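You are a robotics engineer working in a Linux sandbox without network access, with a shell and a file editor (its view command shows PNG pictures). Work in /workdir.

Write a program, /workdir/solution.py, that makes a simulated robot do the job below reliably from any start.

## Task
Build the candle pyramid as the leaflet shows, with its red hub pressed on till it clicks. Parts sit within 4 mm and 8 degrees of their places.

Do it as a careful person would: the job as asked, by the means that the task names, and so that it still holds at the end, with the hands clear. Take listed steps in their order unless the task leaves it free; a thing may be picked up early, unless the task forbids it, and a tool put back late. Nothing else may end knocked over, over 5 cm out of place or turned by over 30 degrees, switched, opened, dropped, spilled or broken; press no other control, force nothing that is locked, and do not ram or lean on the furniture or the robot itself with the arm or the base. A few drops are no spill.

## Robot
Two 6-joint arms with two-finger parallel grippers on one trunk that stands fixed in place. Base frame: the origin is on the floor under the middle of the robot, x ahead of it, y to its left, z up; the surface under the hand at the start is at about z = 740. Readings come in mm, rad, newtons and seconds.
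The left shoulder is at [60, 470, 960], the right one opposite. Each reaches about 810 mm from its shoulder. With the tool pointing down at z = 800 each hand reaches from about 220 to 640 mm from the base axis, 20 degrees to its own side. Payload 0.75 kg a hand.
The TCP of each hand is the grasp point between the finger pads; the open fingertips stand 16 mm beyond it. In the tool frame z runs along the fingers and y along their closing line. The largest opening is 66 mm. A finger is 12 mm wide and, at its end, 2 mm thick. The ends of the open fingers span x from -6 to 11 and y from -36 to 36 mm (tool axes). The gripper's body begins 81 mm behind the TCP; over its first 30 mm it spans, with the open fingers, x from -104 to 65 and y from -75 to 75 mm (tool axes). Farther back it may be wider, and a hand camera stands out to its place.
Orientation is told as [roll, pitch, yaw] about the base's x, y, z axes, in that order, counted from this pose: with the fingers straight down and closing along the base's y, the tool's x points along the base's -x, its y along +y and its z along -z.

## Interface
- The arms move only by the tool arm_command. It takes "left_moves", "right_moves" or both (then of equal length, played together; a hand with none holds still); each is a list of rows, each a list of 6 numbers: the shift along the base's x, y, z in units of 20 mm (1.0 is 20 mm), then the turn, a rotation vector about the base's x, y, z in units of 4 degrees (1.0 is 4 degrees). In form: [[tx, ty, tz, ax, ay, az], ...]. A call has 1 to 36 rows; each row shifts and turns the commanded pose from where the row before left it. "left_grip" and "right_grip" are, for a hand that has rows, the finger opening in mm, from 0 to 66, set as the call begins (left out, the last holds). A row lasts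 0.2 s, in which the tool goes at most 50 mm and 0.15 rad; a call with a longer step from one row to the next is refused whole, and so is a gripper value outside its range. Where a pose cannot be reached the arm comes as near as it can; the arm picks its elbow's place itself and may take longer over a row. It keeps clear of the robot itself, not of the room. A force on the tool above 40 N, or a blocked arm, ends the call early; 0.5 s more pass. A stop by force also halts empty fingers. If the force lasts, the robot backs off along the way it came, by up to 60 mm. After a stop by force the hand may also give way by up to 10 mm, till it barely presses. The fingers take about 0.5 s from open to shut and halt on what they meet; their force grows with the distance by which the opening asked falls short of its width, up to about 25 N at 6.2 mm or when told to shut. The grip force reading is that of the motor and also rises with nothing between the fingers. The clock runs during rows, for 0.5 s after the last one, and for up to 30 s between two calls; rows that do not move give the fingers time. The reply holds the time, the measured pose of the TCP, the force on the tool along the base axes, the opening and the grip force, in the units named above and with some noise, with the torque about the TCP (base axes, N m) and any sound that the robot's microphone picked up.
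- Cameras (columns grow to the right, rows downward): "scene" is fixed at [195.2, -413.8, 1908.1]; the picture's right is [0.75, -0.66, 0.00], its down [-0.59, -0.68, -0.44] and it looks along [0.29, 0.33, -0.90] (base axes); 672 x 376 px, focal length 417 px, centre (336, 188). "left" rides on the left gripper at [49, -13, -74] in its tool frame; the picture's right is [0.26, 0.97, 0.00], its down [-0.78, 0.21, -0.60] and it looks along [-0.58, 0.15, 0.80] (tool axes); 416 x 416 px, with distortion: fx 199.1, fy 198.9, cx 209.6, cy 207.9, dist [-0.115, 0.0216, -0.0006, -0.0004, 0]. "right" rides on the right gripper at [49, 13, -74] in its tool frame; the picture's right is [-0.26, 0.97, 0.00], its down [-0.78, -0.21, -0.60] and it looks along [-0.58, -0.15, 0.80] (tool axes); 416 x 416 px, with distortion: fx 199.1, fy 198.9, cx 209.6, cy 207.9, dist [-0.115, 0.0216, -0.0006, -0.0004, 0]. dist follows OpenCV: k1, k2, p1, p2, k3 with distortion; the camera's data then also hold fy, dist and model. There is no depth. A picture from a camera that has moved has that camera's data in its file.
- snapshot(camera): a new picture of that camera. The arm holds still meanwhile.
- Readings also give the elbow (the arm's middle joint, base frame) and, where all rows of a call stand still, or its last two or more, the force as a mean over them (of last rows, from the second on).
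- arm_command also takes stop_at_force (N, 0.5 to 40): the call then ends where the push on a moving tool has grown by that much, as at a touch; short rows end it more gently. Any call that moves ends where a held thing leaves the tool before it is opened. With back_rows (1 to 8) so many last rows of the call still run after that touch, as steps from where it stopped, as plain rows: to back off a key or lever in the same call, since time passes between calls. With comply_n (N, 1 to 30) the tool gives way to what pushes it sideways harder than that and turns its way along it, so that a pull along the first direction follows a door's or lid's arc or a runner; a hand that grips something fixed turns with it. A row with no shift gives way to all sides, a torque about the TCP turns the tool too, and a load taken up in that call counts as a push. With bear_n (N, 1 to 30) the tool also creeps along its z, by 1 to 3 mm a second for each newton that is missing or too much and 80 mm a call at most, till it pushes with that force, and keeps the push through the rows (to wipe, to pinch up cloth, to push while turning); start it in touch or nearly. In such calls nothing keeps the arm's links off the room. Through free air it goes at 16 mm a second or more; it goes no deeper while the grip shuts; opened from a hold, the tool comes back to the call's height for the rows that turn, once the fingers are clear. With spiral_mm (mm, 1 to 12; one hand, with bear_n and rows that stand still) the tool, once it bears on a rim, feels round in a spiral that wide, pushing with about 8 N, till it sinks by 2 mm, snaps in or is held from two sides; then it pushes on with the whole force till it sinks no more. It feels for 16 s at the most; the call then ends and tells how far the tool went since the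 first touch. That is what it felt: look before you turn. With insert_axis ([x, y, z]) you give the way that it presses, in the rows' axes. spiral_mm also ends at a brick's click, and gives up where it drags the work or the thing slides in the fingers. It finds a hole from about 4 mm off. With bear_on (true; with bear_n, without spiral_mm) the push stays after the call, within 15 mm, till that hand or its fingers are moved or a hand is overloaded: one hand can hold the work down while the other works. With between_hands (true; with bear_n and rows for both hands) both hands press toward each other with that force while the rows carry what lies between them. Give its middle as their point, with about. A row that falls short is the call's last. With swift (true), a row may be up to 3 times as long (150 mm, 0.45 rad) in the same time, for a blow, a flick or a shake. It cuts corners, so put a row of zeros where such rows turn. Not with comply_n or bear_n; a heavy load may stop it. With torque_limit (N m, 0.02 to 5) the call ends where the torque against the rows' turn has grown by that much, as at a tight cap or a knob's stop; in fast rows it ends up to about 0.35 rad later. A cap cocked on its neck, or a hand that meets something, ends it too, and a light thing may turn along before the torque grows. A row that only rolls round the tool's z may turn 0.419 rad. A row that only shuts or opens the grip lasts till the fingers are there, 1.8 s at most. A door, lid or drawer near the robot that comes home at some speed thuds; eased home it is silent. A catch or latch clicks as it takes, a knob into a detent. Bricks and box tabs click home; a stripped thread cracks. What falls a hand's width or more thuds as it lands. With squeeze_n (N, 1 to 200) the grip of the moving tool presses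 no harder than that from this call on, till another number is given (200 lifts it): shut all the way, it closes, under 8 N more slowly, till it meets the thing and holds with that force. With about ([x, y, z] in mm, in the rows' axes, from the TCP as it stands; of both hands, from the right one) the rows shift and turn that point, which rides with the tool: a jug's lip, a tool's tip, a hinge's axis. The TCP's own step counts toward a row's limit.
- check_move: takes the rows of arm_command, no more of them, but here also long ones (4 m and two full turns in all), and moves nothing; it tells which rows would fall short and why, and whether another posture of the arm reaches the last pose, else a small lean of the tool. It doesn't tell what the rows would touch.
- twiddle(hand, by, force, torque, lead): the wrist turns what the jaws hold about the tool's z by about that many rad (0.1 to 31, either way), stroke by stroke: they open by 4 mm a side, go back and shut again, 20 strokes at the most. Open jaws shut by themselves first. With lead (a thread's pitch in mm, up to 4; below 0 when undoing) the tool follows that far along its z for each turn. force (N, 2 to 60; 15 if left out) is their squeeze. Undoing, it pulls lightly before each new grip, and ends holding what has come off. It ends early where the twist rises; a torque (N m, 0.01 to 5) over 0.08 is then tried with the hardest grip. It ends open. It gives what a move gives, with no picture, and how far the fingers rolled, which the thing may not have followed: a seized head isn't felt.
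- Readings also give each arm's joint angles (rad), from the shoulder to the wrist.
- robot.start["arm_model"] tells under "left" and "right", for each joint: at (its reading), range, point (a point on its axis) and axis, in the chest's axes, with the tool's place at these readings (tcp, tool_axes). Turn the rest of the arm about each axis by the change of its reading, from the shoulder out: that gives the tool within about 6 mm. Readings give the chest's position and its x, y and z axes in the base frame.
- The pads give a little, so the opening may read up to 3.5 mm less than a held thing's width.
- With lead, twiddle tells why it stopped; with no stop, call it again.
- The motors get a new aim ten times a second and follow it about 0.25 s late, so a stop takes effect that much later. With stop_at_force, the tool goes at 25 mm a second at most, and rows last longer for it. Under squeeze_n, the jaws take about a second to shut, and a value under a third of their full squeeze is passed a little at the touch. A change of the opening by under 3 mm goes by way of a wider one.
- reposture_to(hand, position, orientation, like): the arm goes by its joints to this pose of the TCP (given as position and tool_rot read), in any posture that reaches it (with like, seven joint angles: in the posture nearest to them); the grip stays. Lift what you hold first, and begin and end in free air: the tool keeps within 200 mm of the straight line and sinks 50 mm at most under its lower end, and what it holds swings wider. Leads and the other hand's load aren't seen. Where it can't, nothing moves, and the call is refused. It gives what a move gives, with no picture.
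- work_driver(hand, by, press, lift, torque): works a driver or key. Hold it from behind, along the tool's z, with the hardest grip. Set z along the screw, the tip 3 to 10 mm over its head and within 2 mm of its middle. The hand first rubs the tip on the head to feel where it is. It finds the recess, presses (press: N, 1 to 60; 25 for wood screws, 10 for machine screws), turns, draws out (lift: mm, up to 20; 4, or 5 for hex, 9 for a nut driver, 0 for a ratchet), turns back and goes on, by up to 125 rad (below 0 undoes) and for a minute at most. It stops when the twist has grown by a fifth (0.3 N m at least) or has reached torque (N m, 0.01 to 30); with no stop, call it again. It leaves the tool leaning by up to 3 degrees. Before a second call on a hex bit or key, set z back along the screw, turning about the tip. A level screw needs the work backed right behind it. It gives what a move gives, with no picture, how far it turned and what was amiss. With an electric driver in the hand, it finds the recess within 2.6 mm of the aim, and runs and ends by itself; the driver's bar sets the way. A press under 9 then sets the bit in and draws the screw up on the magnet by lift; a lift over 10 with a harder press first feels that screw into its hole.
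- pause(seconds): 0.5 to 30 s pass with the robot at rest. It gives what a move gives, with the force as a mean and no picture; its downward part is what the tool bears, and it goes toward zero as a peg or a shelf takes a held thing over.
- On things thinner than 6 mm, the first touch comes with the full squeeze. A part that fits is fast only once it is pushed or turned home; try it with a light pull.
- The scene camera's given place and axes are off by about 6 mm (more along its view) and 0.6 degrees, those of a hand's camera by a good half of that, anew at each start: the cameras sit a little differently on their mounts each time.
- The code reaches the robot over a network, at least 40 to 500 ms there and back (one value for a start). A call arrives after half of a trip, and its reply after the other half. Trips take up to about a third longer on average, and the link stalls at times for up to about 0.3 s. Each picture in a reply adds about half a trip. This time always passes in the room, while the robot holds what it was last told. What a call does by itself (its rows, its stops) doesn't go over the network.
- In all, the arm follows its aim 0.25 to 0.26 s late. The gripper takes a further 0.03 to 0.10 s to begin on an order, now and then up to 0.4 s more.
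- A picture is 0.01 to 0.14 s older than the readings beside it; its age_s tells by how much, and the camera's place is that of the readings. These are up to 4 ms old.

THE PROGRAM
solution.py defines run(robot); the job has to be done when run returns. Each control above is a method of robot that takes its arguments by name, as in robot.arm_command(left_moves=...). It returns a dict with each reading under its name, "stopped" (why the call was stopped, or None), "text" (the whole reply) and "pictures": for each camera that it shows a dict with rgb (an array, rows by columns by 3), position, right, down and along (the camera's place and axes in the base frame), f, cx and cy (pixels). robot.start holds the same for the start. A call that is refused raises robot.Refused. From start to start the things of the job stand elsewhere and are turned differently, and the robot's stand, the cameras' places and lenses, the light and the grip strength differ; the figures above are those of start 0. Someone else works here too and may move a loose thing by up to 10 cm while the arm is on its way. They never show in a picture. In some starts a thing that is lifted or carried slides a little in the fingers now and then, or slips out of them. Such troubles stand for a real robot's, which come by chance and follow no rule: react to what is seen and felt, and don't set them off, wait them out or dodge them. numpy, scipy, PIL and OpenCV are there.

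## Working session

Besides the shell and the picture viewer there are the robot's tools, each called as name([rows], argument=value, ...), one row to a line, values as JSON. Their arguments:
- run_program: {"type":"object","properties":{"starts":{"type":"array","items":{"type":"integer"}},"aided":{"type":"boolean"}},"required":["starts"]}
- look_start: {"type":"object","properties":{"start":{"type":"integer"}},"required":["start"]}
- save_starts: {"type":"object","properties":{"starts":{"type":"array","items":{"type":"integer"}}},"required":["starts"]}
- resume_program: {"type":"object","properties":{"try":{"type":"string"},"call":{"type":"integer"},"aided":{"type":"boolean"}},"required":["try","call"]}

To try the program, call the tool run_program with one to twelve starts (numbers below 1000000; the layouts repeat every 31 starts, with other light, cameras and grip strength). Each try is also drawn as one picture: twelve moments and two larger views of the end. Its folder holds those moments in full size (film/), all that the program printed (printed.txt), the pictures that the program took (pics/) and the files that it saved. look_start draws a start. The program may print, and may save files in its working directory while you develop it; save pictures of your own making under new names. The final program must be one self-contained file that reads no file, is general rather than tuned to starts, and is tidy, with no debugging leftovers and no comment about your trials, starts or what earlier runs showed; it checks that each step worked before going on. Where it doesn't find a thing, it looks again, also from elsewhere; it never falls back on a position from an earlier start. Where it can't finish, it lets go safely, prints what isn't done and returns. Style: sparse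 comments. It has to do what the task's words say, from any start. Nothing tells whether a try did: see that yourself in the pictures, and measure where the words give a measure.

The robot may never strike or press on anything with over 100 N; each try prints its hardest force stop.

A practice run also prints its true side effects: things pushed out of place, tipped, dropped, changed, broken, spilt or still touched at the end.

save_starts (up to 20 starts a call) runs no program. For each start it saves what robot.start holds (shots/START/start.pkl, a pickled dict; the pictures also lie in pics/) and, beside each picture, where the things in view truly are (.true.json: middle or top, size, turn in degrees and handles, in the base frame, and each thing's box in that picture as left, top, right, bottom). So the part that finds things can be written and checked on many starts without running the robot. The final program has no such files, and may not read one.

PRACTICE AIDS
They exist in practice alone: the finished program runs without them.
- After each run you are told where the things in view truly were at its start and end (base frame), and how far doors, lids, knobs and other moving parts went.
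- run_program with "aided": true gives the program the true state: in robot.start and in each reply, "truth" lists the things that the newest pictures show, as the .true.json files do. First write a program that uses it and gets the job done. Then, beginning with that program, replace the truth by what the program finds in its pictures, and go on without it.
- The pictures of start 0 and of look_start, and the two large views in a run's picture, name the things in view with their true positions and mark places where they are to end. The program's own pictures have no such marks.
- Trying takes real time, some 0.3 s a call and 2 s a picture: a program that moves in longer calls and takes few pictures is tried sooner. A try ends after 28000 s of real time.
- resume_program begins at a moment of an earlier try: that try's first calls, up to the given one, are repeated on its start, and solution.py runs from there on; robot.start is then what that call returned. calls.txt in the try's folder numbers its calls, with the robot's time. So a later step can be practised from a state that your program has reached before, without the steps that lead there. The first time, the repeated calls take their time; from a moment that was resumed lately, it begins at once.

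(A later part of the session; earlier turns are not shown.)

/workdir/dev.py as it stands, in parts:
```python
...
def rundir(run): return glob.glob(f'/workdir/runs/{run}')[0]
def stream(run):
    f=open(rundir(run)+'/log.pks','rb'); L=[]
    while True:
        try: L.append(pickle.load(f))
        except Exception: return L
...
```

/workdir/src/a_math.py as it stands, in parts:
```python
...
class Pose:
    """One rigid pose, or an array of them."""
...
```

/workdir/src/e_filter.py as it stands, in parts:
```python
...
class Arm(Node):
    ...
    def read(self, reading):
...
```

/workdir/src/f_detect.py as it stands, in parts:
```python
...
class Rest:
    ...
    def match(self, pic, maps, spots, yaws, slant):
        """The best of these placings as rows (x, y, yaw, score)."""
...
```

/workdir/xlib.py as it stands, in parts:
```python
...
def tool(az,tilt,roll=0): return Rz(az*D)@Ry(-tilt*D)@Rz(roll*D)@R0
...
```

```bash
cd /workdir && cat dev.py devrun.py full.py f.sh o.sh fa.sh lean.py; cat sh.py zz.py; ls; ls runs* 2>/dev/null | tail -5; nproc; free -g
```

```text
import os,pickle,glob,json,sys,time
os.environ['OMP_NUM_THREADS']=os.environ['OPENBLAS_NUM_THREADS']='1'
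for _f in sorted(glob.glob('/workdir/src/*.py')): exec(compile(open(_f).read(),_f,'exec'))
from mont import mont
np.set_printoptions(precision=2,suppress=True,linewidth=200)
NAMES='TABLE WOOD DARK BRASS CREAM RED GREEN RACK BLACK PALE ANY'.split()
PAL=np.array([(128,128,128),(40,100,220),(255,0,255),(0,200,255),(170,255,255),(0,0,255),(0,200,0),(30,40,100),(0,0,0),(255,255,255),(255,128,0)],np.uint8)
def rough_table():
    axis=((np.arange(LEVELS)+0.5)/LEVELS)**2*2.8
    x=colour_features(np.stack(np.meshgrid(axis,axis,axis,indexing='ij'),-1).reshape(-1,3))
    G=[(TABLE,(0,0,-.1),(.13,.13,.4)),(WOOD,(1.15,-.8,-.45),(.25,.35,.3)),(DARK,(.5,-.3,-1.9),(.6,.5,.5)),(BRASS,(.6,-2.2,-.5),(.4,.8,.7)),(CREAM,(.15,-.55,.3),(.15,.25,.25)),
       (RED,(3,-.2,-.8),(.8,.5,.5)),(GREEN,(-1.1,-1,-.8),(.5,.5,.5)),(RACK,(1,-.6,-1.2),(.3,.35,.35)),(BLACK,(0,0,-2),(.25,.25,.7)),(PALE,(0,0,.55),(.15,.15,.15))]
    P=np.zeros((len(x),10))
    for m,mu,s in G: P[:,m]=(1+(((x-mu)/s)**2).sum(1)/6)**-4.5/np.prod(s)**.5
    P/=P.sum(1,keepdims=True)
    P[:,DARK]=P[:,BLACK]=P[:,DARK]+P[:,BLACK]
    return P.astype(np.float32)
def snaps(f):
    "list of (picture, last reading) from an exploration log"
    L=pickle.load(open(f,'rb')); out=[]; r=L[0][2]
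    for e in L:
        if 'left_position' in e[2]: r=e[2]
        if e[0] in('snapshot','start'):
            for n,d in e[2]['pictures'].items():
                p=Picture(n,d); p.reading=r; p.truth=e[2].get('truth'); out.append(p)
    for n in ('left','right','scene'):
        W=[w for w in (p.table_colour() for p in out if p.name==n) if w is not None]
        for p in out:
            if p.name==n and W: p.white=np.median(W,0)
    return out
def bgr(p): return np.ascontiguousarray(p.rgb[...,::-1].astype(np.uint8))
def seg(p): return PAL[Picture.materials.argmax(1)[p.classify(p.rgb)]]
def draw(p,outs=(),s=2,crop=None,pts=None,found=True,flip=True):
    im=cv2.resize(bgr(p),None,fx=s,fy=s,interpolation=cv2.INTER_CUBIC)
    def dot(uv,c,r=1):
        for u,v in uv: cv2.circle(im,(int(((u+.5)*s-.5)*16),int(((v+.5)*s-.5)*16)),int(r*16),c,-1,cv2.LINE_AA,4)
    for o in outs:
        dot(p.pixels(o.flat),(255,255,0),0.9)
        if found and hasattr(o,'offsets'): dot(p.pixels(o.flat+o.normals*o.offsets[0][:,None]/p.f[0])[o.strength[0]>0],(255,0,255),0.6)
    if pts is not None: dot(p.project(pts),(0,255,0),1.5)
    if crop is not None:
        u,v,r=crop; im=cv2.getRectSubPix(im,(int(2*r*s),int(2*r*s)),(float(u*s),float(v*s)))
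    return cv2.rotate(im,cv2.ROTATE_180) if p.name!='scene' and flip else im
def shift_search(p,scene,idx,rng=30):
    "coarse: turn the camera so that the solids' outlines meet their colours"
    sc=np.zeros((2*rng+1,2*rng+1)); pad=rng+4
    for k in idx:
        o=Outline(p,scene,k,5)
        for m in set(o.inner):
            if m==DARK: continue
            c=np.pad(cv2.GaussianBlur(p.chance(*((WOOD,RACK) if m in(WOOD,RACK) else (m,))),(0,0),1),pad,mode='edge'); s=o.inner==m
            for sg in (-1,1):
                for u,v in p.pixels(o.flat[s]+sg*3*o.normals[s]/p.f[0]).round().astype(int):
                    sc-=sg*c[v+pad-rng:v+pad+rng+1,u+pad-rng:u+pad+rng+1]
    v,u=np.unravel_index(sc.argmax(),sc.shape)
    c=scene[idx[0]][1].p; uv=p.project(c); a,b=p.rays([uv,uv+(u-rng,v-rng)])
    p.pose=Pose(p.pose.p,turn_onto(b,a)@p.pose.R)
def fit_cam(p,scene,idx,sched=(8,5,3,2),sig=(15,15,15,.08,.08,.08)):
    for reach in sched:
        O=[Outline(p,scene,k) for k in idx]
        for o in O: o.search(p,reach)
        for it in range(4):
            H=np.diag(1/np.array(sig)**2); g=H@p.told.twist_to(p.pose); rs=[]
            for o,k in zip(O,idx):
                r,w,J=o.misfit(p.pose,scene[k][1],p.f[0],max(0.8,reach/(1.2+it)))
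                J=-J@lever(scene[k][1].p-p.pose.p); w=w*2; H+=J.T*w@J; g+=J.T@(w*r); rs+=list(r[w>0])
            p.pose=p.pose.moved(-np.linalg.solve(H,g))
    p.cov=np.linalg.inv(H); p.outs=O; rs=np.abs(rs)
    return (rs<1).sum(),sum(len(o.points) for o in O),np.median(rs) if len(rs) else 9
def rectify(p,pose,half,px=4,centre=(0,0)):
    a=(np.arange(int(2*half*px))+.5)/px-half
    X,Y=np.meshgrid(a+centre[0],-a+centre[1])
    return np.ascontiguousarray(np.clip(p.sample(p.project(pose(np.stack([X,Y,0*X],-1)))),0,255).astype(np.uint8)[...,::-1])
def grid(im,half,px,centre=(0,0),step=10):
    im=im.copy(); n=im.shape[0]
    for a in np.arange(-400,400,step):
        u=int(round((a-centre[0]+half)*px)); v=int(round((half-(a-centre[1]))*px))
        if 0<=u<n: im[::3,u]=(255,255,0); cv2.putText(im,str(a),(u+1,12),0,.35,(255,255,0))
        if 0<=v<n: im[v,::3]=(255,255,0); cv2.putText(im,str(a),(1,v-2),0,.35,(255,255,0))
    return im
def truth_pose(t):
    return Pose([*t['centre'][:2],t['foot_top_z'][0]],rot_z(t['yaw']*DEG))
class FakeRobot:
    def __init__(s,start): s.start=start
def from_truth(E,truth,kinds=None,sig=.4):
    SH=dict(base=BASE,pillar=PILLAR,yoke=YOKE)
    for t in truth:
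        k=t['name'].split()[-1].rstrip('0123456789')
        if k in SH and t['tilt']<1:
            E.bodies.append(Body(E.known,k,SH[k],truth_pose(t)*Pose([0,-18*(k=='yoke'),0]),variances((sig,sig,.2),(.05,.05,sig)if k!='pillar' else .5)))
def replay(run,setup=from_truth,verbose=False):
    L=pickle.load(open(f'/workdir/runs/{run}/log.pkl','rb')); E=Eyes(FakeRobot(L[0][2])); E.truth=L[0][2].get('truth'); setup(E,E.truth); P=[]
    for e in L:
        if 'left_position' in e[2]:
            for a in E.arms.values(): a.read(e[2])
        if e[0] in('snapshot','start'):
            for n,d in e[2]['pictures'].items():
                t=time.time(); p=E.develop(n,d); before=p.pose; E.study(p); p.scene=E.scene(); P.append(p); p.arms={k:(a.pose,a.width,a.q) for k,a in E.arms.items()}
                p.sig=np.sqrt(np.diag(E.cameras[n].slopes()@E.known.cov@E.cameras[n].slopes().T))
                if verbose: print(len(P)-1,n,'%.2fs'%(time.time()-t),before.twist_to(p.pose)/U6,' '.join('%s:%d/%.2f/%.0f'%(getattr(b,'kind','fing')[:4],f.count,f.support,getattr(f,'surprise',-1)) for b,f in p.fits.items() if f.count))
    return E,P
U6=np.array([1,1,1,DEG,DEG,DEG])
def show(p,s=2,**k): return draw(p,[f.outline for f in p.fits.values() if f.count],s,**k)
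def sheet(ims,name='a',cols=4):
    h=max(i.shape[0] for i in ims); w=max(i.shape[1] for i in ims)
    ims=[np.pad(i,((0,h-i.shape[0]),(0,w-i.shape[1]),(0,0))) for i in ims]; ims+=[0*ims[0]]*(-len(ims)%cols)
    cv2.imwrite(f'/workdir/v/{name}.png',np.vstack([np.hstack(ims[i:i+cols]) for i in range(0,len(ims),cols)]))
def cal(run):
    T,D=pickle.load(open(f'/workdir/cal_{run}.pkl','rb')); P=[]
    for d in D:
        p=Picture.__new__(Picture); p.__dict__.update(d); p.pose=p.told=Pose(*d['pose']); p.rgb=p.rgb.astype(np.float32); P.append(p)
    return {t['name'].split()[-1]:t for t in T},P
def gam(im,g=.6): return (255*(im/255.)**g).astype(np.uint8)
def tool_of(p,h): a=p.arms[h]; return Pose(a[0],a[1])
def side(p,pose,half,px,c,step=10):
    d=p.pose.p-pose.p; z=pose.R[:,2]; n=unit(d-z*(d@z)); pl=Pose(pose.p,np.array([cross(z,n),z,n]).T)
    return grid(gam(rectify(p,pl,half,px,c),.8),half,px,c,step)
def top(p,pose,half,px,c=(0,0),step=10): return grid(gam(rectify(p,pose,half,px,c),.7),half,px,c,step)
SHAPES=[BASE,LEAFLET,YOKE,HUB,TURNTABLE,PILLAR,TREE,CANDLE,VANE,*RACKS.values()]
def rundir(run): return glob.glob(f'/workdir/runs/{run}')[0]
def stream(run):
    f=open(rundir(run)+'/log.pks','rb'); L=[]
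    while True:
        try: L.append(pickle.load(f))
        except Exception: return L
def files(run,L):
    F=sorted(glob.glob(rundir(run)+'/pics/*.png'),key=lambda f:int(os.path.basename(f).split('_')[0])); out={}
    for n in ('left','right','scene'):
        I=[i for i,e in enumerate(L) if n in (e[2].get('pictures') or {})]; G=[f for f in F if f.endswith(n+'.png')]
        for i,f in zip(I[::-1],G[::-1]) if len(G)>=len(I) else zip(I,G): out[i,n]=f
    return out
def calls(run):
    "the calls of a run, with their pictures"
    L=[e for e in stream(run) if e[0]!='pic']; F=files(run,L)
    for i,e in enumerate(L):
        for n,d in (e[2].get('pictures') or {}).items():
            im=cv2.imread(F[i,n])
            if im is not None: d['rgb']=im[...,::-1]
    return L
def pics(run,want=None):
    "pictures of a run with the estimate of their time"
    S=stream(run); L=[e for e in S if e[0]!='pic']; out={}; F=files(run,L)
    for _,i,r in (e for e in S if e[0]=='pic'):
        if (i,r['name']) not in F or want is not None and not want(i,r): continue
        out[i,r['name']]=r
    P=[]
    for (i,n),r in out.items():
        p=Picture(n,dict(L[i][2]['pictures'][n],rgb=cv2.imread(F[i,n])[...,::-1]))
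        p.i=i; p.pose=Pose(*r['pose']); p.white=r['white']; p.r=r; p.tag=r['tag']; p.truth=L[i][2].get('truth')
        p.bodies=[(k,None if s is None else SHAPES[s],Pose(*x),lost,par) for k,s,x,lost,par in r['bodies']]
        p.solids=[(s,x) for k,s,x,lost,par in p.bodies if s and not lost]
        for a,w,q in r['arms'].values(): p.solids+=[(fingers(w),Pose(*a)),(hand_body(w),Pose(*a))]
        P.append(p)
    return P
def overlay(p,s=1,crop=None,dots=True,flip=True):
    im=cv2.resize(gam(bgr(p),.8),None,fx=s,fy=s,interpolation=cv2.INTER_CUBIC)
    for k,(n,sup,sur,x,flat) in p.r['fits'].items():
        if n and dots:
            for u,v in p.pixels(flat): cv2.circle(im,(int(((u+.5)*s-.5)*16),int(((v+.5)*s-.5)*16)),12,(255,255,0) if sup>.55 else (255,0,255),-1,cv2.LINE_AA,4)
    if crop is not None: u,v,r=crop; im=cv2.getRectSubPix(im,(int(2*r*s),int(2*r*s)),(float(u*s),float(v*s)))
    if p.name!='scene' and flip: im=cv2.rotate(im,cv2.ROTATE_180)
    cv2.putText(im,f'{p.i}{p.name[0]} {p.tag}',(2,14),0,.5,(0,255,255),1); return im
def plan(solids,name=''):
    im=np.full((330,700,3),90,np.uint8)
    for s,x in solids:
        for pc in s.pieces:
            c=x(pc.corners()); uv=np.stack([(650-c[:,1])/2,(800-c[:,0])/2],1).round().astype(np.int32); col=PAL[int(np.ravel(pc.material)[0])].tolist()
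            cv2.fillConvexPoly(im,cv2.convexHull(uv),col)
    cv2.putText(im,name,(2,14),0,.5,(0,255,255),1); return im
from dev import *
import traceback,contextlib,re
def slim(r):
    r=dict(r)
    if r.get('pictures'): r['pictures']={n:{k:v for k,v in d.items() if k!='rgb'} for n,d in r['pictures'].items()}
    return r
class Logged:
    def __init__(s,rb):
        s.rb=rb; s.truth=None; s.start=rb.start; s.Refused=rb.Refused; s.n=0; s.f=open('log.pks','wb'); s.put(('start',None,slim(rb.start)))
    def put(s,x): pickle.dump(x,s.f); s.f.flush()
    def __getattr__(s,n):
        def f(**k):
            r=getattr(s.rb,n)(**k); s.n+=1; s.truth=r.get('truth') or s.truth; s.put((n,k,slim(r))); return r
        return f
def pr(P): return (np.array(P.p),np.array(P.R))
class Dev:
    "mixin: records the estimate after each picture"
    def record(s,pic):
        s.robot.put(('pic',s.robot.n,dict(name=pic.name,pose=pr(pic.pose),white=pic.white,tag=getattr(s,'tag',''),
            bodies=[(b.kind,SHAPES.index(b.shape) if b.shape in SHAPES else None,pr(b.pose),b.lost,getattr(b.parent,'name',getattr(b.parent,'kind',None))) for b in s.bodies],
            arms={k:(pr(a.pose),a.width,a.q) for k,a in s.arms.items()},
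            fits={(s.bodies.index(b) if b in s.bodies else b.name):(f.count,f.support,getattr(f,'surprise',-1),pr(f.pose),f.outline.flat.astype('f4') if f.count else None) for b,f in pic.fits.items()})))
    def study(s,pic,*a,**k):
        super().study(pic,*a,**k); s.record(pic)
    def discover(s,pic,*a,**k):
        was=[pic.fits.get(b) for b in s.bodies]; t=time.process_time(); super().discover(pic,*a,**k); s.record(pic)
        print(s.robot.n,pic.name,'discover %.1fs'%(time.process_time()-t),[(b.kind,RESTS.index(pic.fits[b].rest),*b.pose.p[:2].round().astype(int).tolist(),round(float(pic.fits[b].support),2)) for b,w in zip(s.bodies,was) if pic.fits.get(b) is not w and hasattr(pic.fits[b],'rest')],'unsure',' '.join(b.kind[:2]+'%.1f'%b.trust*bool(b.shape) for b in s.bodies if not b.sure))
    def save(s,name):
        d=dict(s.__dict__,n=s.robot.n+s.__dict__.get('n0',0)); d.pop('robot'); Pk(open(name,'wb')).dump(d)
    def checkpoint(s):
        n=s.robot.n+s.__dict__.get('n0',0); s.save(f'ck_{n}.pkl'); print('== checkpoint',n,'t=%.0f'%s.last['time'],'cpu %.0f'%time.process_time())
    def log(s,*a):
        print(s.robot.n,*[x/U6 if getattr(x,'shape',0)==(6,) else round(float(x),2) if isinstance(x,float) else x for x in a])
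    def report(s,arm,host,seat,what):
        b=arm.held; X=(host.pose*seat).inv()*b.pose; J=s.known.relative(host,b); sg=np.sqrt(np.diag(J@s.known.cov@J.T))[:3]
        T=getattr(s.robot,'truth',None) or []; T=T.get('things',[]) if isinstance(T,dict) else T
        def off(b):
            c=b.pose(b.shape.centre); d=[np.array(t['centre'])-c for t in T if b.kind in t['name'].split()[-1]]
            return min(d,key=norm) if d else None
        g,g0=off(b),off(s.base)
        if g is not None and g0 is not None and 2.2<norm(g-g0)<40: what+=' OFF%s'%(g-g0).round(0)
        s.log(what,X.p.round(1),'tilt',(X.R[:2,2]/DEG).round(1),*['yaw %.1f'%(heading(X.R[:,0])/DEG)]*(b.kind in('yoke','vane')),'sig %.1f'%sg.max(),'Fz',arm.force[2],s.fitnote,s.hear())
        s.fitnote=''
    fitnote=''
    def reach(s,arm,goal,tolerance=0.8,point=(0,0,0),*a,**k):
        s.errs=[]; s.want=goal(point),point; super().reach(arm,goal,tolerance,point,*a,**k); s.fitnote+=' e'+'>'.join('%.1f'%e for e in s.errs); s.want=None
    want=None
    def slide(s,arm,*a,**k):
        r=super().slide(arm,*a,**k)
        if s.want: s.errs.append(norm(arm.pose(s.want[1])-s.want[0]))
        return r
    def hear(s):
        r=s.last; ks=[k for k in r if not k.startswith(('left','right','chest')) and k not in ('stopped','text','truth','pictures','time','taken','arm_model','stops so far')]
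        return ' '.join('%s=%r'%(k,r[k]) for k in ks)+' '.join(l for l in r['text'].split('\n') if re.search('click|thud|sound|heard|crack',l))+(str(r['stopped']) if r['stopped'] else '')
    def look(s,name,*a,**k):
        p=super().look(name,*a,**k); s.fitnote=s.fitnote[-45:]+' %s:'%name[0].upper()+','.join('%s%d/%d'%(getattr(b,'kind','f')[:2],f.count,f.support*100) for b,f in p.fits.items() if f.count)[:60]; return p
    def call(s,c,**k):
        r=super().call(c,**k); h=s.hear()
        if h or 'out of reach' in r['text']: s.log('!!',h,'OUT OF REACH'*('out of reach' in r['text']))
        return r
def shared():
    return SHAPES+[x for p in PARTS.values() for x in p.seats]
class Pk(pickle.Pickler):
    def persistent_id(s,o):
        if isinstance(o,(Shape,Pose)):
            for i,x in enumerate(shared()):
                if x is o: return i
class Un(pickle.Unpickler):
    def persistent_load(s,i): return shared()[i]
def load(name,cls,robot=None):
    M=object.__new__(type('D',(Dev,cls),{})); M.__dict__.update(Un(open(name,'rb')).load()); M.robot=robot or type('R',(),dict(n=0,put=lambda *a:0))(); M.n0=M.n; return M
def main(f,cls,resume=None):
    def run(robot):
        rb=Logged(robot); out=sys.stdout; t=time.process_time()
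        with contextlib.redirect_stdout(open('out.txt','w',buffering=1)):
            try:
                if resume:
                    M=load(glob.glob('/workdir/runs/'+resume)[0],cls,rb); print('resume gap',[norm(np.array(robot.start[h+'_position'])-M.last[h+'_position']) for h in HANDS])
                else: M=type('D',(Dev,cls),{})(rb)
                f(M)
            except Exception: traceback.print_exc(file=sys.stdout); print(traceback.format_exc()[-100:],file=out)
            print('cpu',time.process_time()-t,'calls',rb.n)
    return run
import sys; sys.path.insert(0,'/workdir')
from devrun import *
def job(M): M.build(); M.finish()
run=main(job,Builder)
#!/bin/bash
sed -n "$2p" runs/$1/out.txt | grep -v "stops so far='[0-9], the hardest at 40 N' $" | sed 's/np\.[a-z0-9]*//g;s/stops so far=[^N]*N.//;s/  */ /g;s/OFF\[[^]]*\]//' | grep -v '== check' | cut -c1-${3:-130}
#!/bin/bash
# o.sh run [from-pattern]
sed -n "/${2:-^unsure}/,\$p" runs/$1/out.txt | grep -v '^  \|^Trace' | sed 's/np\.[a-z0-9]*//g' | cut -c1-${3:-200}
#!/bin/bash
# fa.sh layouts... -> /tmp/fa_N.txt
printf '%s\n' "$@" | xargs -P2 -I{} sh -c 'V=1 timeout 400 python -u fake.py {} > /tmp/fa_{}.txt 2>&1'
for n in "$@"; do grep 'trying\|Not in\|Error' /tmp/fa_$n.txt | sort | uniq -c; tail -1 /tmp/fa_$n.txt | sed 's/Rpi Rpi Rpi Ryo/P/;s/ | base moved/ b/;s/calls.*pics/p/'; done
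from devrun import *
def offs(T):
    g=lambda k:[t for t in T if t['name'].split()[-1]==k]
    if not g('base'): return
    b=np.array(g('base')[0]['centre']); o={}
    for t in g('turntable'): o['tt']=(np.array(t['centre'])-b)[:2]; o['tilt']=t['tilt']
    for t in g('yoke'): o['yo']=(truth_pose(t)((0,-18,0))-b)[:2]; o['yt']=t['tilt']
    if len(g('pillar'))==3: o['pi']=(np.mean([t['centre'] for t in g('pillar')],0)-b)[:2]; o['pt']=[t['tilt'] for t in g('pillar')]
    return {k:np.round(v,1).tolist() for k,v in o.items() if norm(v)<30}
if __name__=='__main__':
  for run in sys.argv[1:]:
    S=stream(run); L=[e for e in S if e[0]!='pic']; last=None; print(run)
    for _,i,r in (e for e in S if e[0]=='pic'):
        T=L[i][2].get('truth'); o=T and offs(T)
        if o and 'yo' in o and 'tt' in o and (last is None or norm(np.subtract(o['tt'],last['tt']))+norm(np.subtract(o['yo'],last['yo']))>1.9): print(i,r['tag'],o); last=o
"sh.py run first last [scale cols dots]: overlay sheet of the pictures of these calls"
from dev import *
run=sys.argv[1]; a,b=int(sys.argv[2]),int(sys.argv[3]); s=float(sys.argv[4]) if len(sys.argv)>4 else 1
cols=int(sys.argv[5]) if len(sys.argv)>5 else 4; dots=len(sys.argv)<7 or sys.argv[6]=='1'
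if os.path.exists('v/a.png'): os.remove('v/a.png')
sheet([overlay(p,s,dots=dots) for p in pics(run,lambda i,r:a<=i<=b)],cols=cols)
"zz.py scale half dots run:call:kind ...: crops round a body (held one preferred), with the recorded outlines"
from dev import *
s=float(sys.argv[1]); half=float(sys.argv[2]); dots=sys.argv[3]=='1'; ims=[]
if os.path.exists('v/a.png'): os.remove('v/a.png')
for a in sys.argv[4:]:
    run,call,kind=a.split(':'); p=pics(run,lambda i,r:i==int(call))[0]
    B=sorted([b for b in p.bodies if b[0]==kind],key=lambda b:(b[4] not in HANDS,b[4] is None))[0]
    u,v=p.project(B[2](np.array([0,0,0.]) if kind!='hub' else np.array([0,0,20.])))
    ims.append(overlay(p,s,(u,v,half),dots))
sheet(ims,cols=int(1500//(2*half*s)))
__pycache__
an1.py
an2.py
an3.py
an4.py
an5.py
ba.py
cal_005_start0.pkl
cal_007_start3.pkl
cal_007_start40.pkl
cal_007_start52.pkl
cal_011_start5.pkl
cal_011_start7.pkl
col.py
col_012_start62.npz
col_012_start81.npz
col_013_start109.npz
col_013_start110.npz
col_013_start113.npz
col_013_start116.npz
col_013_start97.npz
colours.txt
dev.py
devrun.py
e1.py
e2.py
e3.py
e4.py
e5.py
e6.py
ed.py
ev1.py
ev2.py
ev3.py
f.sh
fa.sh
fake.py
fill.py
full.py
g2.pkl
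jl.py
jl2.py
kin.py
lay.py
lay.txt
lay2.py
lean.py
mkcal.py
mkworld.py
mont.py
near_014_start0.npz
near_014_start2.npz
near_015_start2.npz
near_016_start0.npz
near_016_start2.npz
near_017_start0.npz
near_017_start2.npz
near_021_start0.npz
near_022_start0.npz
o.sh
pf.py
pics
rep.py
runs
sh.py
shots
sim0.py
solution.py
src
src_024
src_bak1
stab.py
start0
t1.py
t10.py
t11.py
t12.py
t13.py
t14.py
t15.py
t16.py
t17.py
t18.py
t19.py
t2.py
t20.py
t21.py
t22.py
t23.py
t24.py
t25.py
t26.py
t27.py
t28.py
t29.py
t3.py
t30.py
t31.py
t32.py
t33.py
t34.py
t35.py
t36.py
t37.py
t38.py
t39.py
t4.py
t40.py
t41.py
t42.py
t43.py
t44.py
t45.py
t46.py
t5.py
t6.py
t7.py
t8.py
t9.py
tr.py
train.py
v
xlib.py
zo.py
zz.py
029_start194
029_start195
029_start197
029_start200
029_start204
2
               total        used        free      shared  buff/cache   available
Mem:               3           0           3           0           0           3
Swap:              0           0           0
```

```bash
cd /workdir && grep -n 'sits\|lost\|trying\|!!\|put down\|turned\|site\|retraced' runs/029_start194/out.txt | grep -v "stops so far" | sed 's/np\.[a-z0-9]*//g;s/  */ /g' | cut -c1-150 | head -80; cat > basepos.py <<'E'
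from devrun import *
for run in sys.argv[1:]:
    S=stream(run); L=[e for e in S if e[0]!='pic']; last=None; print(run)
    for _,i,r in (e for e in S if e[0]=='pic'):
        T=L[i][2].get('truth') or []
        b=[t for t in T if t['name'].split()[-1]=='base']
        if b:
            x=np.array([*b[0]['centre'][:2],b[0]['yaw']])
            if last is None or norm(x-last)>1.2: print(i,r['name'],r['tag'],x,'est',r['bodies'][0][2][0][:2]); last=x
E
python basepos.py 029_start194 029_start200 029_start186 029_start188 029_start189
```

```text
8:17 site [ 415. -157. 740.] 5.21 [(3.7, array([ 380., -130.]))]
12:37 put down base 4.08 [ 380. -130. 740.] 0.0
14:46 site [ 380. -129. 740.] 2.71 []
19:66 put down vane 1.84 [ 393. -394. 756.] 36.0
21:75 site [ 379. -129. 740.] 2.69 []
31:111 sits turntable after 1 [ 0.21 -0.08 -0.62] 0.19 0.4
43:160 sits tree after 2 [-0.08 -0. 0.32] 0.14 0.7
53:197 sits tree after 1 [-0.38 -0.41 -0. ] 0.38 0.8
64:236 sits tree after 1 [-0.21 -0.02 -0.25] 0.97 0.8
75:272 sits pillar after 1 [-0.69 -0.12 0.5 ] 0.37 0.4
86:308 sits pillar after 1 [0.11 0.44 0.19] 0.15 0.4
97:347 sits pillar after 1 [ 0.16 -0.45 0.61] 0.19 0.4
112:395 sits yoke after 1 [-0.28 0.41 0.82] 0.22 0.4
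123:434 sits candle after 1 [ 0.34 0. -0.46] 0.31 0.8
134:479 sits candle after 1 [ 0.39 0.15 -0.42] 0.23 0.8
145:518 sits candle after 1 [-0.83 -0.19 -0.27] 0.32 0.8
155:552 !! heard='snap'heard: snap 
157:559 sits hub after 1 [0.82 0.04 0.18] 0.24 0.8
168:606 sits vane after 1 [ 0.11 -0.29 0.77] 2.25 0.4
179:646 sits vane after 1 [ 0.01 -0.55 0.74] 2.52 0.4
182:661 turned right 40.0 [ 0.25 -0.29 0. -0.2 0.05 39.85]
193:698 sits vane after 1 [-0.07 0.4 0.68] 1.5 0.4
196:710 turned right 80.0 [ 0.65 0.12 -0.02 -0.13 -3.06 85.44]
199:721 retraced vane [ 0. 0. 0. -0.61 1.47 -29.96] [-13.71 6.28 -0.15 -2.66 -4.32 0.41] 79 0.11 0.86
200:721 turned right 80.0 [-0.71 0.45 -0.96 -3.65 1.42 50.16]
203:732 turned right -60.0 [ 5.6 -3.98 1.59 0.5 -2.43 -61.7 ]
214:vane: out of reach; trying again
216:779 put down vane 3.93 [342. 115. 756.] 36.0
223:810 retraced vane [ 0. 0. 0. 0.08 -0.09 -6. ] [ 1.18 10.31 3.98 -4.1 -1.63 -5.53] 93 0.05 0.92
224:811 retraced hub [ 0. 0. 0. -1.42 -0.89 -39.96] [ -1.69 1.37 0.93 -0.26 -1.68 -14.12] 68 0.56 0.72
229:829 sits vane after 1 [-0.12 -0.11 0.65] 1.45 0.4
232:841 retraced vane [ 0. 0. 0. -0.21 -0.27 -5.99] [ 4.58 -6.27 0.99 2.34 2.28 -6.24] 91 0.34 1.0
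233:841 turned right 20.0 [ 1.12 0.12 0.03 1.19 -0.47 7.42]
240:860 put down vane 5.03 [249. 343. 756.] 36.0
243:886 turned right -80.0 [ -0.75 0.63 0.47 0.44 2. -68.84]
246:899 turned right -80.0 [ -0.09 0.03 -0.25 -1.63 2.3 -65.83]
249:910 turned right 40.0 [-0.14 -0.09 -0.02 0.43 -1.06 39.95]
260:943 sits vane after 1 [-0.04 -0.06 0.8 ] 1.85 0.4
262:943 sits badly candle [0.28 4.64 2.58] 1.4
272:981 sits candle after 1 [ 0.37 0.2 -1.01] 0.53 0.8
274:981 lost tree [377. -94. 740.]
275:981 lost tree [ 360. -151. 740.]
294:1019 put down tree 4.87 [ 345. -377. 759.] 103.0
298:1052 turned right -80.0 [ 1.11 -0.26 0.08 0.44 -0.25 -68.16]
300:1052 sits badly tree [ 6.03 -3.54 0.11] 3.33
303:1054 lost tree [ 368. -113. 740.]
305:tree: the tree is not where it was; trying again
312:1084 retraced vane [ 0. 0. 0. 1.39 -1.3 29.94] [-9.8 5.29 1.32 0.11 -3.12 9.51] 70 0.06 1.0
313:1084 turned right 80.0 [ 0.89 0.11 0.06 -3.55 -3.03 119.02]
315:1084 sits badly candle [ 5.62 7.25 -0.77] 0.35
321:tree: out of reach; trying again
328:1132 turned right 40.0 [-0.37 1. 0.07 1.75 1.55 48.67]
341:tree: the arm was stopped; trying again
348:1168 retraced vane [ 0. 0. 0. -0.09 0.11 -6. ] [-0.39 -1.31 -1.7 -0.38 1.22 -0.29] 123 0.35 0.9
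365:1186 retraced vane [ 0. 0. 0. -0.15 -0.01 -6. ] [ 0.67 1.87 -0.01 1.06 0.89 -4.82] 118 0.19 1.0
366:1186 turned left 45.0 [ 2.48 0.58 1.07 0.22 0.27 27.43]
380:1201 retraced vane [ 0. 0. 0. -0.18 0.02 -6. ] [-6.88 3.51 -0.93 -0.65 -1.04 -2.6 ] 80 0.36 0.93
381:1201 retraced vane [ 0. 0. 0. -0.06 -0.11 -6. ] [-2.25 -0.5 -0.78 0.44 -0.7 0.56] 119 0.29 1.0
382:1201 turned left 20.0 [ 0.51 0.58 -0.15 -1.55 -1.03 4.89]
404:1224 retraced vane [0. 0. 0. 0.16 0.01 6. ] [ 9.62 -0.5 0.39 -0.8 2.27 4.17] 96 0.29 0.86
405:1224 turned left -60.0 [ -2.02 -2.16 -0.63 -0.06 3.54 -50.63]
427:1247 retraced vane [ 0. 0. 0. -0.33 -0.31 -5.98] [-2.91 -5.56 0.35 2.68 -0.95 -4.65] 88 0.2 1.0
428:1247 turned left 60.0 [ 1.65 -1.28 0.2 -0.74 -2.56 45.82]
430:1248 put down tree 6.25 [ 246. -349. 759.] 103.0
029_start194
0 left  [ 418. -150.  -90.] est [0. 0.]
37 right pick base [ 412. -155.  -89.] est [ 408.77 -161.06]
39 right down base [ 379. -125.  -89.] est [ 376.46 -130.73]
46 right down base [ 382. -123.  -88.] est [ 379.86 -129.  ]
810 right set vane [ 384. -121.  -89.] est [ 379.52 -128.24]
899 right turn [ 385. -121.  -90.] est [ 381.17 -129.08]
1052 right turn [ 397. -123.  -98.] est [ 390.71 -127.16]
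029_start200
0 left  [417. -94. -91.] est [0. 0.]
706 right turn [427. -95. -97.] est [428.48 -95.31]
029_start186
0 left  [484.   4. -85.] est [0. 0.]
49 left pick base [478.  11. -85.] est [476.26   8.08]
51 left down base [406.   7. -89.] est [402.79   4.76]
58 left down base [414.   1. -90.] est [411.23  -1.25]
029_start188
0 left  [409. -51. 177.] est [0. 0.]
029_start189
0 left  [403.   3.  97.] est [0. 0.]
46 left pick base [401.   9.  98.] est [400.03   8.88]
48 left down base [398.  18.  30.] est [396.84  17.54]
56 left down base [399.  11.  30.] est [398.75   9.52]
```

```bash
cd /workdir && cat > turns.py <<'E'
from devrun import *
# per rotor turn: the grip on the vane, forces and the result
for run in sys.argv[1:]:
    S=stream(run); L=[e for e in S if e[0]!='pic']; R={}
    for _,i,r in (e for e in S if e[0]=='pic'): R[i]=r
    out=open(rundir(run)+'/out.txt').read().split('\n')
    for l in out:
        m=re.match(r'(\d+) turned (\w+) (\S+) \[(.*)\]',l)
        if not m: continue
        n,h=int(m[1]),m[2]; res=[float(x) for x in m[4].split()]
        k=max(i for i in R if i<n); r=R[k]; tool=Pose(*r['arms'][h][0])
        V=[Pose(*b[2]) for b in r['bodies'] if b[0]=='vane' and b[4]=='hub']
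        if not V: continue
        v=min(V,key=lambda v:norm(v((15,0,5))-tool(PAD)-14*tool.R[:,2])); g=v.inv()*tool
        F=[np.array(L[i][2][h+'_wrist_force']).round().astype(int).tolist() for i in range(n-4,n-1)]
        print(run[-3:],n,h[0],m[3],'->',round(res[5]),'nv',len(V),'pad',(g(PAD)+14*g.R[:,2]).round(),'tilt %.0f'%(np.arctan2(g.R[0,2],-g.R[2,2])/DEG),'F',F,'q2 %.2f'%r['arms'][h][2][2])
E
python turns.py 029_start1{86,88,89,94,95,97} 029_start20{0,4}
```

```text
186 718 r 40.0 -> 30 nv 3 pad [26.  0.  7.] tilt -45 F [[2, 8, -1], [-2, -5, -2], [-2, -4, -2]] q2 1.14
186 780 r -80.0 -> -64 nv 4 pad [28. -0.  7.] tilt 29 F [[-9, -14, -3], [-9, -16, -4], [-7, -11, -3]] q2 0.92
186 874 l -40.0 -> -32 nv 5 pad [28.  0.  2.] tilt -44 F [[-8, 5, 0], [-4, 2, -1], [-3, 2, -1]] q2 1.77
188 687 r -60.0 -> -55 nv 3 pad [29. -1.  6.] tilt -29 F [[-4, -9, -3], [-3, -5, -4], [0, -1, -1]] q2 1.53
188 738 r -80.0 -> -65 nv 4 pad [28. -1.  7.] tilt 30 F [[-8, -12, -4], [-5, -6, -4], [-8, -11, -4]] q2 1.00
188 750 l -60.0 -> -107 nv 4 pad [27. -2.  4.] tilt -45 F [[-10, 8, -2], [-8, 6, -2], [0, 0, 0]] q2 1.49
188 788 r 60.0 -> 45 nv 4 pad [28. -0.  5.] tilt 30 F [[-11, -12, -4], [-12, -11, -4], [-9, -9, -3]] q2 1.03
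188 887 r 80.0 -> 71 nv 5 pad [27.  0.  4.] tilt 30 F [[-9, -10, -4], [-10, -10, -4], [-9, -10, -3]] q2 0.92
189 769 r -80.0 -> -58 nv 2 pad [13.  1.  6.] tilt -30 F [[-1, -9, 1], [5, 6, 1], [1, 2, -2]] q2 0.73
194 661 r 40.0 -> 40 nv 2 pad [26. -1.  5.] tilt -15 F [[5, 11, 2], [1, 2, -1], [4, 6, 0]] q2 0.94
194 710 r 80.0 -> 85 nv 3 pad [25.  1.  6.] tilt 15 F [[4, 5, 0], [9, 9, 3], [1, 0, -2]] q2 1.21
194 721 r 80.0 -> 50 nv 3 pad [27. -0.  6.] tilt 15 F [[-3, -2, 1], [10, 9, 3], [8, 7, 3]] q2 1.35
194 732 r -60.0 -> -62 nv 3 pad [27.  0.  5.] tilt -45 F [[7, 4, 0], [0, 1, -3], [2, 1, -2]] q2 1.55
194 841 r 20.0 -> 7 nv 4 pad [26. -1.  5.] tilt -45 F [[1, 9, 0], [-1, -2, -3], [-1, -3, -3]] q2 1.51
194 886 r -80.0 -> -69 nv 4 pad [25. -1.  4.] tilt 16 F [[8, 10, 2], [0, -1, -1], [2, 2, 0]] q2 1.23
194 899 r -80.0 -> -66 nv 4 pad [27. -2.  5.] tilt 15 F [[9, 10, 2], [0, 0, -2], [3, 3, 0]] q2 1.14
194 910 r 40.0 -> 40 nv 4 pad [27.  0.  3.] tilt -44 F [[-8, -4, -1], [6, 2, 4], [8, 3, 2]] q2 1.94
194 1052 r -80.0 -> -68 nv 5 pad [27. -1.  5.] tilt 15 F [[9, 10, 2], [0, -1, -2], [1, 0, -2]] q2 1.09
194 1084 r 80.0 -> 119 nv 5 pad [28. -1.  3.] tilt 15 F [[-9, -10, 0], [0, -1, -1], [1, 0, 0]] q2 1.31
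194 1132 r 40.0 -> 49 nv 5 pad [27.  0.  4.] tilt 15 F [[8, 8, 2], [4, 2, 2], [2, 1, 2]] q2 1.17
194 1186 l 45.0 -> 27 nv 5 pad [26.  0.  2.] tilt -44 F [[-4, 15, -2], [-3, 12, -3], [-3, 11, -1]] q2 1.20
194 1201 l 20.0 -> 5 nv 5 pad [27.  1.  3.] tilt -59 F [[10, -8, -1], [-1, 2, -3], [-4, 3, -3]] q2 0.89
194 1224 l -60.0 -> -51 nv 5 pad [27.  1.  6.] tilt -44 F [[-12, 13, -3], [-12, 14, -4], [-4, 4, 0]] q2 1.35
194 1247 l 60.0 -> 46 nv 5 pad [28. -1.  6.] tilt -29 F [[-4, 15, -3], [-4, 12, -5], [-2, 2, -1]] q2 0.48
195 970 r -80.0 -> -75 nv 1 pad [28. -2.  3.] tilt -16 F [[-3, -12, -3], [4, 12, 2], [0, 0, 1]] q2 1.50
197 526 l 24.0 -> 15 nv 1 pad [27. -0.  3.] tilt 60 F [[7, -9, 3], [3, -4, 2], [8, -12, 2]] q2 0.97
197 597 r 60.0 -> 45 nv 1 pad [14.  1.  4.] tilt 60 F [[6, 7, -1], [-6, -8, -1], [-8, -9, -1]] q2 0.53
197 672 r 60.0 -> 48 nv 2 pad [27. -1.  4.] tilt 45 F [[-10, -9, -3], [2, 2, 0], [4, 4, 1]] q2 0.91
197 879 r 80.0 -> 55 nv 4 pad [15. -0.  8.] tilt -30 F [[-10, -6, 0], [-1, 0, -1], [3, 2, -1]] q2 1.08
197 891 r 60.0 -> 44 nv 4 pad [27.  0.  8.] tilt -30 F [[-5, -2, 0], [-1, 0, -3], [-3, -2, -3]] q2 1.02
197 903 r 80.0 -> 103 nv 4 pad [28. -2.  5.] tilt -29 F [[-9, -6, -3], [2, 2, -1], [6, 5, 1]] q2 0.81
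197 914 r -80.0 -> -120 nv 4 pad [14. -0.  3.] tilt -30 F [[-5, -9, -1], [-2, -4, -2], [0, 0, 0]] q2 1.07
197 925 r 20.0 -> 9 nv 4 pad [26.  0.  6.] tilt -59 F [[-12, -4, 0], [-3, -2, -1], [3, 1, 0]] q2 1.61
200 582 r -80.0 -> -64 nv 3 pad [27. -0.  2.] tilt 29 F [[-7, -10, -4], [-4, -5, -1], [-2, -1, -2]] q2 1.16
200 593 r 80.0 -> 71 nv 3 pad [28. -1.  4.] tilt 30 F [[-2, -2, -1], [-9, -9, 0], [-4, -4, -2]] q2 1.00
200 668 r -80.0 -> -64 nv 4 pad [27.  2.  4.] tilt 30 F [[-8, -10, -4], [-5, -5, -1], [1, 1, 2]] q2 1.10
200 679 r -80.0 -> -37 nv 4 pad [28.  2.  7.] tilt 29 F [[-5, -3, 2], [-4, -4, -2], [-6, -6, -3]] q2 1.14
200 706 r -80.0 -> -50 nv 4 pad [28.  1.  4.] tilt 15 F [[8, 8, 3], [-6, -7, -4], [1, 1, 0]] q2 0.83
200 719 r -80.0 -> -58 nv 4 pad [27. -1.  7.] tilt 15 F [[-6, -7, -2], [-6, -6, -4], [3, 3, 1]] q2 0.93
200 730 r 80.0 -> 64 nv 4 pad [26. -1.  5.] tilt 30 F [[-2, -2, -4], [-8, -7, -4], [-5, -5, -3]] q2 0.92
200 742 r 40.0 -> 24 nv 4 pad [24. -1.  6.] tilt -60 F [[-9, -4, 0], [0, -1, 0], [-1, 0, 0]] q2 2.09
200 753 r 20.0 -> 19 nv 4 pad [26. -1.  7.] tilt -60 F [[-12, -6, -1], [-8, -2, 0], [-6, -2, -1]] q2 1.66
200 791 r -80.0 -> -65 nv 5 pad [27.  3.  7.] tilt -30 F [[-3, -6, -1], [-3, -2, -4], [0, -1, 0]] q2 1.05
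200 803 r -20.0 -> -25 nv 5 pad [27. -1.  3.] tilt -60 F [[6, 2, 0], [4, 1, -2], [4, 2, -2]] q2 1.57
```

```bash
cd /workdir && for r in 186 188 189 194 195 197 200 204; do echo == $r; grep -A3 'take \[' runs/029_start$r/out.txt | sed 's/np\.[a-z0-9]*//g;s/  */ /g;s/\[ /[/g' | awk '/take/{t=$0} /closed/{c=$0} /lifted/{ if (c ~ /closed [6-9]\./) print t " | " c " | " $0}' | sed 's/[0-9]* closed/cl/;s/[0-9]* lifted/li/;s/\(\.[0-9]\)[0-9]/\1/g' | cut -c1-190; done
```

```text
== 186
570 take [530. 444. 755.] 37.8 grip [3. 0. 5.] 30.0 | cl 8.4 [-1.3 -0.1 -0.9 -0.0 0.3 0.5] | li 8.4 [0.1 -0.2 0.1 0.3 -0.6 -1.2]
618 take [456. 363. 765.] 3.4 grip [3. 0. 5.] 30.0 | cl 8.8 [0.3 -0.4 -0.0 0.1 -0.2 0.0] | li 8.8 [0.0 0.2 0.3 -0.1 0.1 -0.2]
653 take [456. 263. 765.] 3.2 grip [3. 0. 5.] 30.0 | cl 8.3 [-1.4 0.0 -0.4 0.2 0.7 0.3] | li 8.3 [0.2 0.2 -0.2 -0.4 -0.3 -0.4 ]
718 take [395. 293. 755.] 36.0 grip [3. 0. 5.] 30.0 | cl 8.5 [-0.8 -0.1 0.5 -0.4 -0.0 0.2] | li 8.5 [0.1 0.2 0.3 -1.7 0.1 0.6]
780 take [455. 213. 765.] 3.3 grip [14. 0. 5.] 30.0 | cl 8.2 [1.0 -0.5 0.2 0.1 -0.1 0.3] | li 8.2 [0.5 0.1 0.0 -0.6 -0.0 0.1]
874 take [401. 317. 756.] 36.1 grip [3. 0. 5.] 30.0 | cl 8.0 [-0.5 -0.8 0.3 -0.4 0.1 0.3] | li 8.0 [-0.4 0.0 0.5 -0.3 -0.3 -0.0]
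== 188
538 take [427. 112. 765.] 2.8 grip [3. 0. 5.] 45.0 | cl 8.0 [0.2 0.4 -0.7 0.4 -0.0 0.4] | li 8.0 [-0.2 0.1 -0.0 -0.5 -0.2 0.2]
575 take [433. 263. 765.] 2.6 grip [3. 0. 5.] 30.0 | cl 7.7 [0.5 -0.3 -0.3 0.3 0.1 0.3] | li 7.7 [-0.1 0.1 0.3 -0.2 -0.5 -0.5]
637 take [431. 213. 765.] 3.1 grip [3. 0. 5.] 30.0 | cl 7.8 [0.3 -0.1 1.3 0.4 -0.0 0.4] | li 7.8 [0.2 0.0 0.2 -0.3 -0.6 -0.2]
687 take [352. 387. 755.] 35.9 grip [3. 0. 5.] 30.0 | cl 7.8 [-1.8 -0.3 -0.3 -0.0 0.3 0.3] | li 7.8 [0.0 0.0 0.8 0.2 -0.5 -0.0]
750 take [528. 378. 755.] 35.5 grip [14. 0. 5.] 30.0 | cl 8.7 [-1.0 0.6 -0.1 -0.4 0.0 0.0] | li 8.7 [-0.0 0.0 0.6 0.1 -0.2 -0.1]
== 189
621 take [471. 547. 755.] 35.2 grip [3. 0. 5.] 30.0 | cl 8.1 [1.5 -1.4 0.3 0.5 0.7 -0.3] | li 8.1 [0.1 -0.0 1.3 0.2 0.0 -0.6]
662 take [357. 424. 764.] 2.2 grip [3. 0. 5.] 30.0 | cl 8.1 [-0.4 -0.3 1.1 -0.3 0.6 -0.2] | li 8.1 [-0.5 0.1 -0.1 0.2 -0.2 0.0]
700 take [358. 324. 764.] 2.5 grip [3. 0. 5.] 30.0 | cl 8.2 [0.7 0.4 1.2 -0.2 0.1 -0.0] | li 8.2 [0.1 0.1 -0.0 0.0 -0.0 0.1]
727 take [358. 223. 765.] 2.5 grip [3. 0. 5.] 30.0 | cl 7.7 [1.4 -0.8 1.4 -0.4 0.0 -0.0] | li 7.7 [0.3 0.0 -0.0 0.2 0.0 0.0]
769 take [271. 303. 755.] 34.5 grip [14. 0. 5.] 30.0 | cl 7.8 [-0.7 0.1 0.2 -0.0 0.9 -0.8] | li 7.8 [-0.0 -0.3 0.5 0.9 -0.3 -0.5]
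818 take [358. 174. 765.] 2.3 grip [3. 0. 5.] 30.0 | cl 8.1 [1.6 -0.5 1.2 -0.7 0.0 0. ] | li 8.1 [0.2 0.1 -0.0 0. -0.0 0. ]
841 take [364. 528. 755.] 36.5 grip [14. 0. 5.] 30.0 | cl 7.8 [-0.6 -0.9 -0.2 -0.9 -0.0 -0.2] | li 7.8 [-0.1 -0.3 0.3 0.6 -0.9 -0.4]
874 take [537. 246. 756.] 36.3 grip [3. 0. 5.] 30.0 | cl 8.3 [0.3 1.3 1.0 0.0 -0.1 0.5] | li 8.3 [1.2 -0.0 0.8 0.3 0.4 0.0]
909 take [634. 386. 754.] 35.9 grip [3. 0. 5.] 30.0 | cl 8.0 [-1.0 0.6 -2.1 1.0 0.1 -0.0] | li 8.0 [-1.1 -0.1 0.3 0.0 -0.5 -0.3]
== 194
559 take [560. 252. 756.] 37.3 grip [3. 0. 5.] 45.0 | cl 8.0 [0.8 -0.3 0.2 -0. 0.1 0.8] | li 8.0 [0.3 -0.0 0.7 0.0 -0.7 -0.2]
606 take [399. -395. 756.] 35.3 grip [3. 0. 5.] 30.0 | cl 8.3 [1.2 0.1 -0.4 0.5 0.1 -0.2] | li 8.3 [0.0 -0.4 -0.4 1.4 -0.4 -0.0]
661 take [406. 160. 765.] 2.9 grip [14. 0. 5.] 30.0 | cl 8.5 [0.7 -0.9 0.5 0.2 -0.3 0.9 ] | li 8.5 [0.9 0.1 0.3 -0.3 -0.0 -0.2]
732 take [346. 326. 755.] 34.4 grip [3. 0. 5.] 30.0 | cl 8.2 [0.1 0.3 -0.0 -0.5 -0.5 0.2] | li 8.2 [-0.8 0.1 1.4 -1.2 1.2 0.7]
790 take [344. 113. 755.] 38.1 grip [14. 0. 5.] 30.0 | cl 8.5 [1. -1.9 -1.7 -0.7 0.3 0.4] | li 8.5 [-0.3 -0.0 0.6 0.0 -1.0 0.1]
910 take [246. 344. 756.] 36.9 grip [27. 0. 5.] 30.0 | cl 9.1 [1.3 -0.3 -0.0 0.1 -0.1 0.5] | li 9.1 [0.3 -0.5 0.0 1.2 1.1 1.1]
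== 195
600 take [514. 433. 755.] 35.7 grip [3. 0. 5.] 30.0 | cl 8.0 [-1.7 0.0 -0.8 0.0 0.3 2.4] | li 8.0 [-0.9 -0.2 0.9 0.6 -1.1 -0.6]
679 take [410. 315. 765.] 2.6 grip [3. 0. 5.] 30.0 | cl 8.9 [1.6 0.4 -0.5 1.2 -0.9 2.6] | li 7.7 [0.1 0.3 0.2 -1.5 1.3 0.3]
== 197
473 take [478. 143. 765.] 2.9 grip [3. 0. 5.] 45.0 | cl 7.9 [-1.1 0.9 -0.5 0.0 0.2 0.1 ] | li 7.9 [-0.0 0.1 0.1 -0.1 -0.1 -0.2]
526 take [340. 296. 756.] 36.0 grip [27. 0. 5.] 30.0 | cl 9.1 [-0.7 -0.1 -1.4 -0.4 0.2 0.2] | li 8.6 [-1.0 0.8 0.4 0.3 0.3 3.1]
597 take [372. 333. 756.] 37.6 grip [14. 0. 5.] 30.0 | cl 7.8 [-2.0 -1.5 -0.3 -0.4 1.0 0.9] | li 7.8 [-0.0 -0.0 1.2 -0.6 0.9 0.7]
672 take [473. 243. 765.] 3.0 grip [14. 0. 5.] 45.0 | cl 8.3 [-0.6 1.9 -1.0 -0.0 0.1 -0.0] | li 7.6 [-0.3 0.1 -0.1 -0.4 -0.8 0.4]
762 take [339. 340. 756.] 35.0 grip [14. 0. 5.] 30.0 | cl 8.4 [1.1 -0.8 1.7 0.8 -0.0 -0.1] | li 8.2 [0.3 -0.0 -0.7 -0.0 2.5 0.7]
792 take [338. 360. 756.] 37.7 grip [14. 0. 5.] 30.0 | cl 8.3 [-1. 0.2 -0.6 -0.8 1.0 0.5] | li 8.3 [-0.9 -0.2 0.9 -0.0 -1.1 -0.6]
941 take [384. 395. 755.] 36.6 grip [14. 0. 5.] 30.0 | cl 8.2 [1.7 0.6 0.8 -0.0 0.4 0.8 ] | li 7.8 [0. 0. 0. 0. 0. 0.]
976 take [332. 363. 756.] 35.6 grip [14. 0. 5.] 30.0 | cl 8.0 [-0.7 -0.5 -0.1 -0.3 1.0 0.4] | li 8.0 [0.2 -0.2 0.5 0.3 -0.5 -0.1 ]
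== 200
454 take [583. -251. 756.] 35.0 grip [3. 0. 5.] 15.0 | cl 8.0 [-1.0 -0.4 -0.6 0.0 -0.0 -0.2] | li 8.0 [0.9 -0.1 -0.0 -0.0 0.1 -0.2]
492 take [409. 265. 765.] 2.5 grip [3. 0. 5.] 45.0 | cl 8.1 [-0.1 -0.2 -0.7 0.5 0.5 -0.1] | li 8.1 [0.1 0.0 0.8 0.1 -0.9 0.2]
529 take [409. 165. 765.] 3.0 grip [14. 0. 5.] 30.0 | cl 8.2 [0.0 -0.7 -0.2 0.4 0.1 -0.0] | li 8.2 [-0.1 -0.0 -0.0 0.3 0.5 -0.1]
593 take [544. 366. 756.] 36.8 grip [14. 0. 5.] 45.0 | cl 8.5 [-1.4 -1.3 -1.5 0.2 0.4 0.1] | li 8.5 [0.3 -0.2 0.2 0.1 -0.9 -0.7 ]
679 take [323. 55. 756.] 36.2 grip [27. 0. 5.] 30.0 | cl 8.3 [0.6 2.0 0.3 -0.5 -0.1 0.5] | li 8.4 [-1.3 -0.9 0.2 0.7 -0.8 1.9]
803 take [299. 276. 755.] 37.9 grip [27. 0. 5.] 30.0 | cl 8.6 [1.0 0.9 -1.0 -0.2 0.6 -0.8] | li 8.6 [-0.6 0.6 -0.0 -0.7 0.4 1.3]
848 take [480. 297. 755.] 36.3 grip [27. 0. 5.] 30.0 | cl 9.2 [1.4 0.6 1.1 0.5 0.2 -0.1] | li 9.2 [-0.3 0.6 0.5 -0.8 -0.2 2.2]
906 take [500. 288. 755.] 35.8 grip [27. 0. 5.] 30.0 | cl 9.2 [-2.8 0.2 -0.9 0.4 0.6 -0.0] | li 9.2 [-1.4 0.7 1.1 -1.4 -0.4 1.6]
968 take [534. 125. 755.] 36.9 grip [27. 0. 5.] 30.0 | cl 9.6 [1.9 1.3 -0.9 0.1 0.4 -0.0] | li 9.5 [2.3 1.2 -1.5 -3.5 1.9 0.8]
996 take [524. 172. 755.] 37.4 grip [27. 0. 5.] 30.0 | cl 8.9 [-0.1 0.5 -0.6 0.3 0.4 -0.0] | li 8.9 [-0.3 1.0 -0.1 -0.3 0.6 3.2]
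1022 take [553. 232. 755.] 36.2 grip [27. 0. 5.] 30.0 | cl 8.8 [-1.7 1.4 -0.6 0.1 1. 0.0] | li 8.7 [-0.9 1.2 0.5 -1.4 1.7 1.8 ]
1042 take [545. 150. 755.] 36.1 grip [27. 0. 5.] 30.0 | cl 8.9 [0.8 1.1 -0.5 0.1 0.3 -0.4 ] | li 8.9 [0.6 1.4 -0.8 -0.4 1.5 3.8]
1068 take [531. 264. 756.] 35.9 grip [27. 0. 5.] 30.0 | cl 9.9 [-3.4 -0.3 -1.4 0.1 1. -0.3] | li 9.9 [-1.4 1.0 -0.6 -4.8 0.6 -0.8 ]
1088 take [539. 171. 756.] 37.4 grip [27. 0. 5.] 30.0 | cl 9.2 [-1.1 0.4 -0.4 0.2 1.0 -0.0] | li 9.1 [-0.6 0.8 -0.7 -3.1 0.5 0.2 ]
== 204
553 take [355. 363. 765.] 2.7 grip [3. 0. 5.] 30.0 | cl 8.2 [-0.1 -0.1 0.0 0.5 0.6 -0.5] | li 8.7 [0.3 0.2 -0.5 -2.0 1. 0.1]
```

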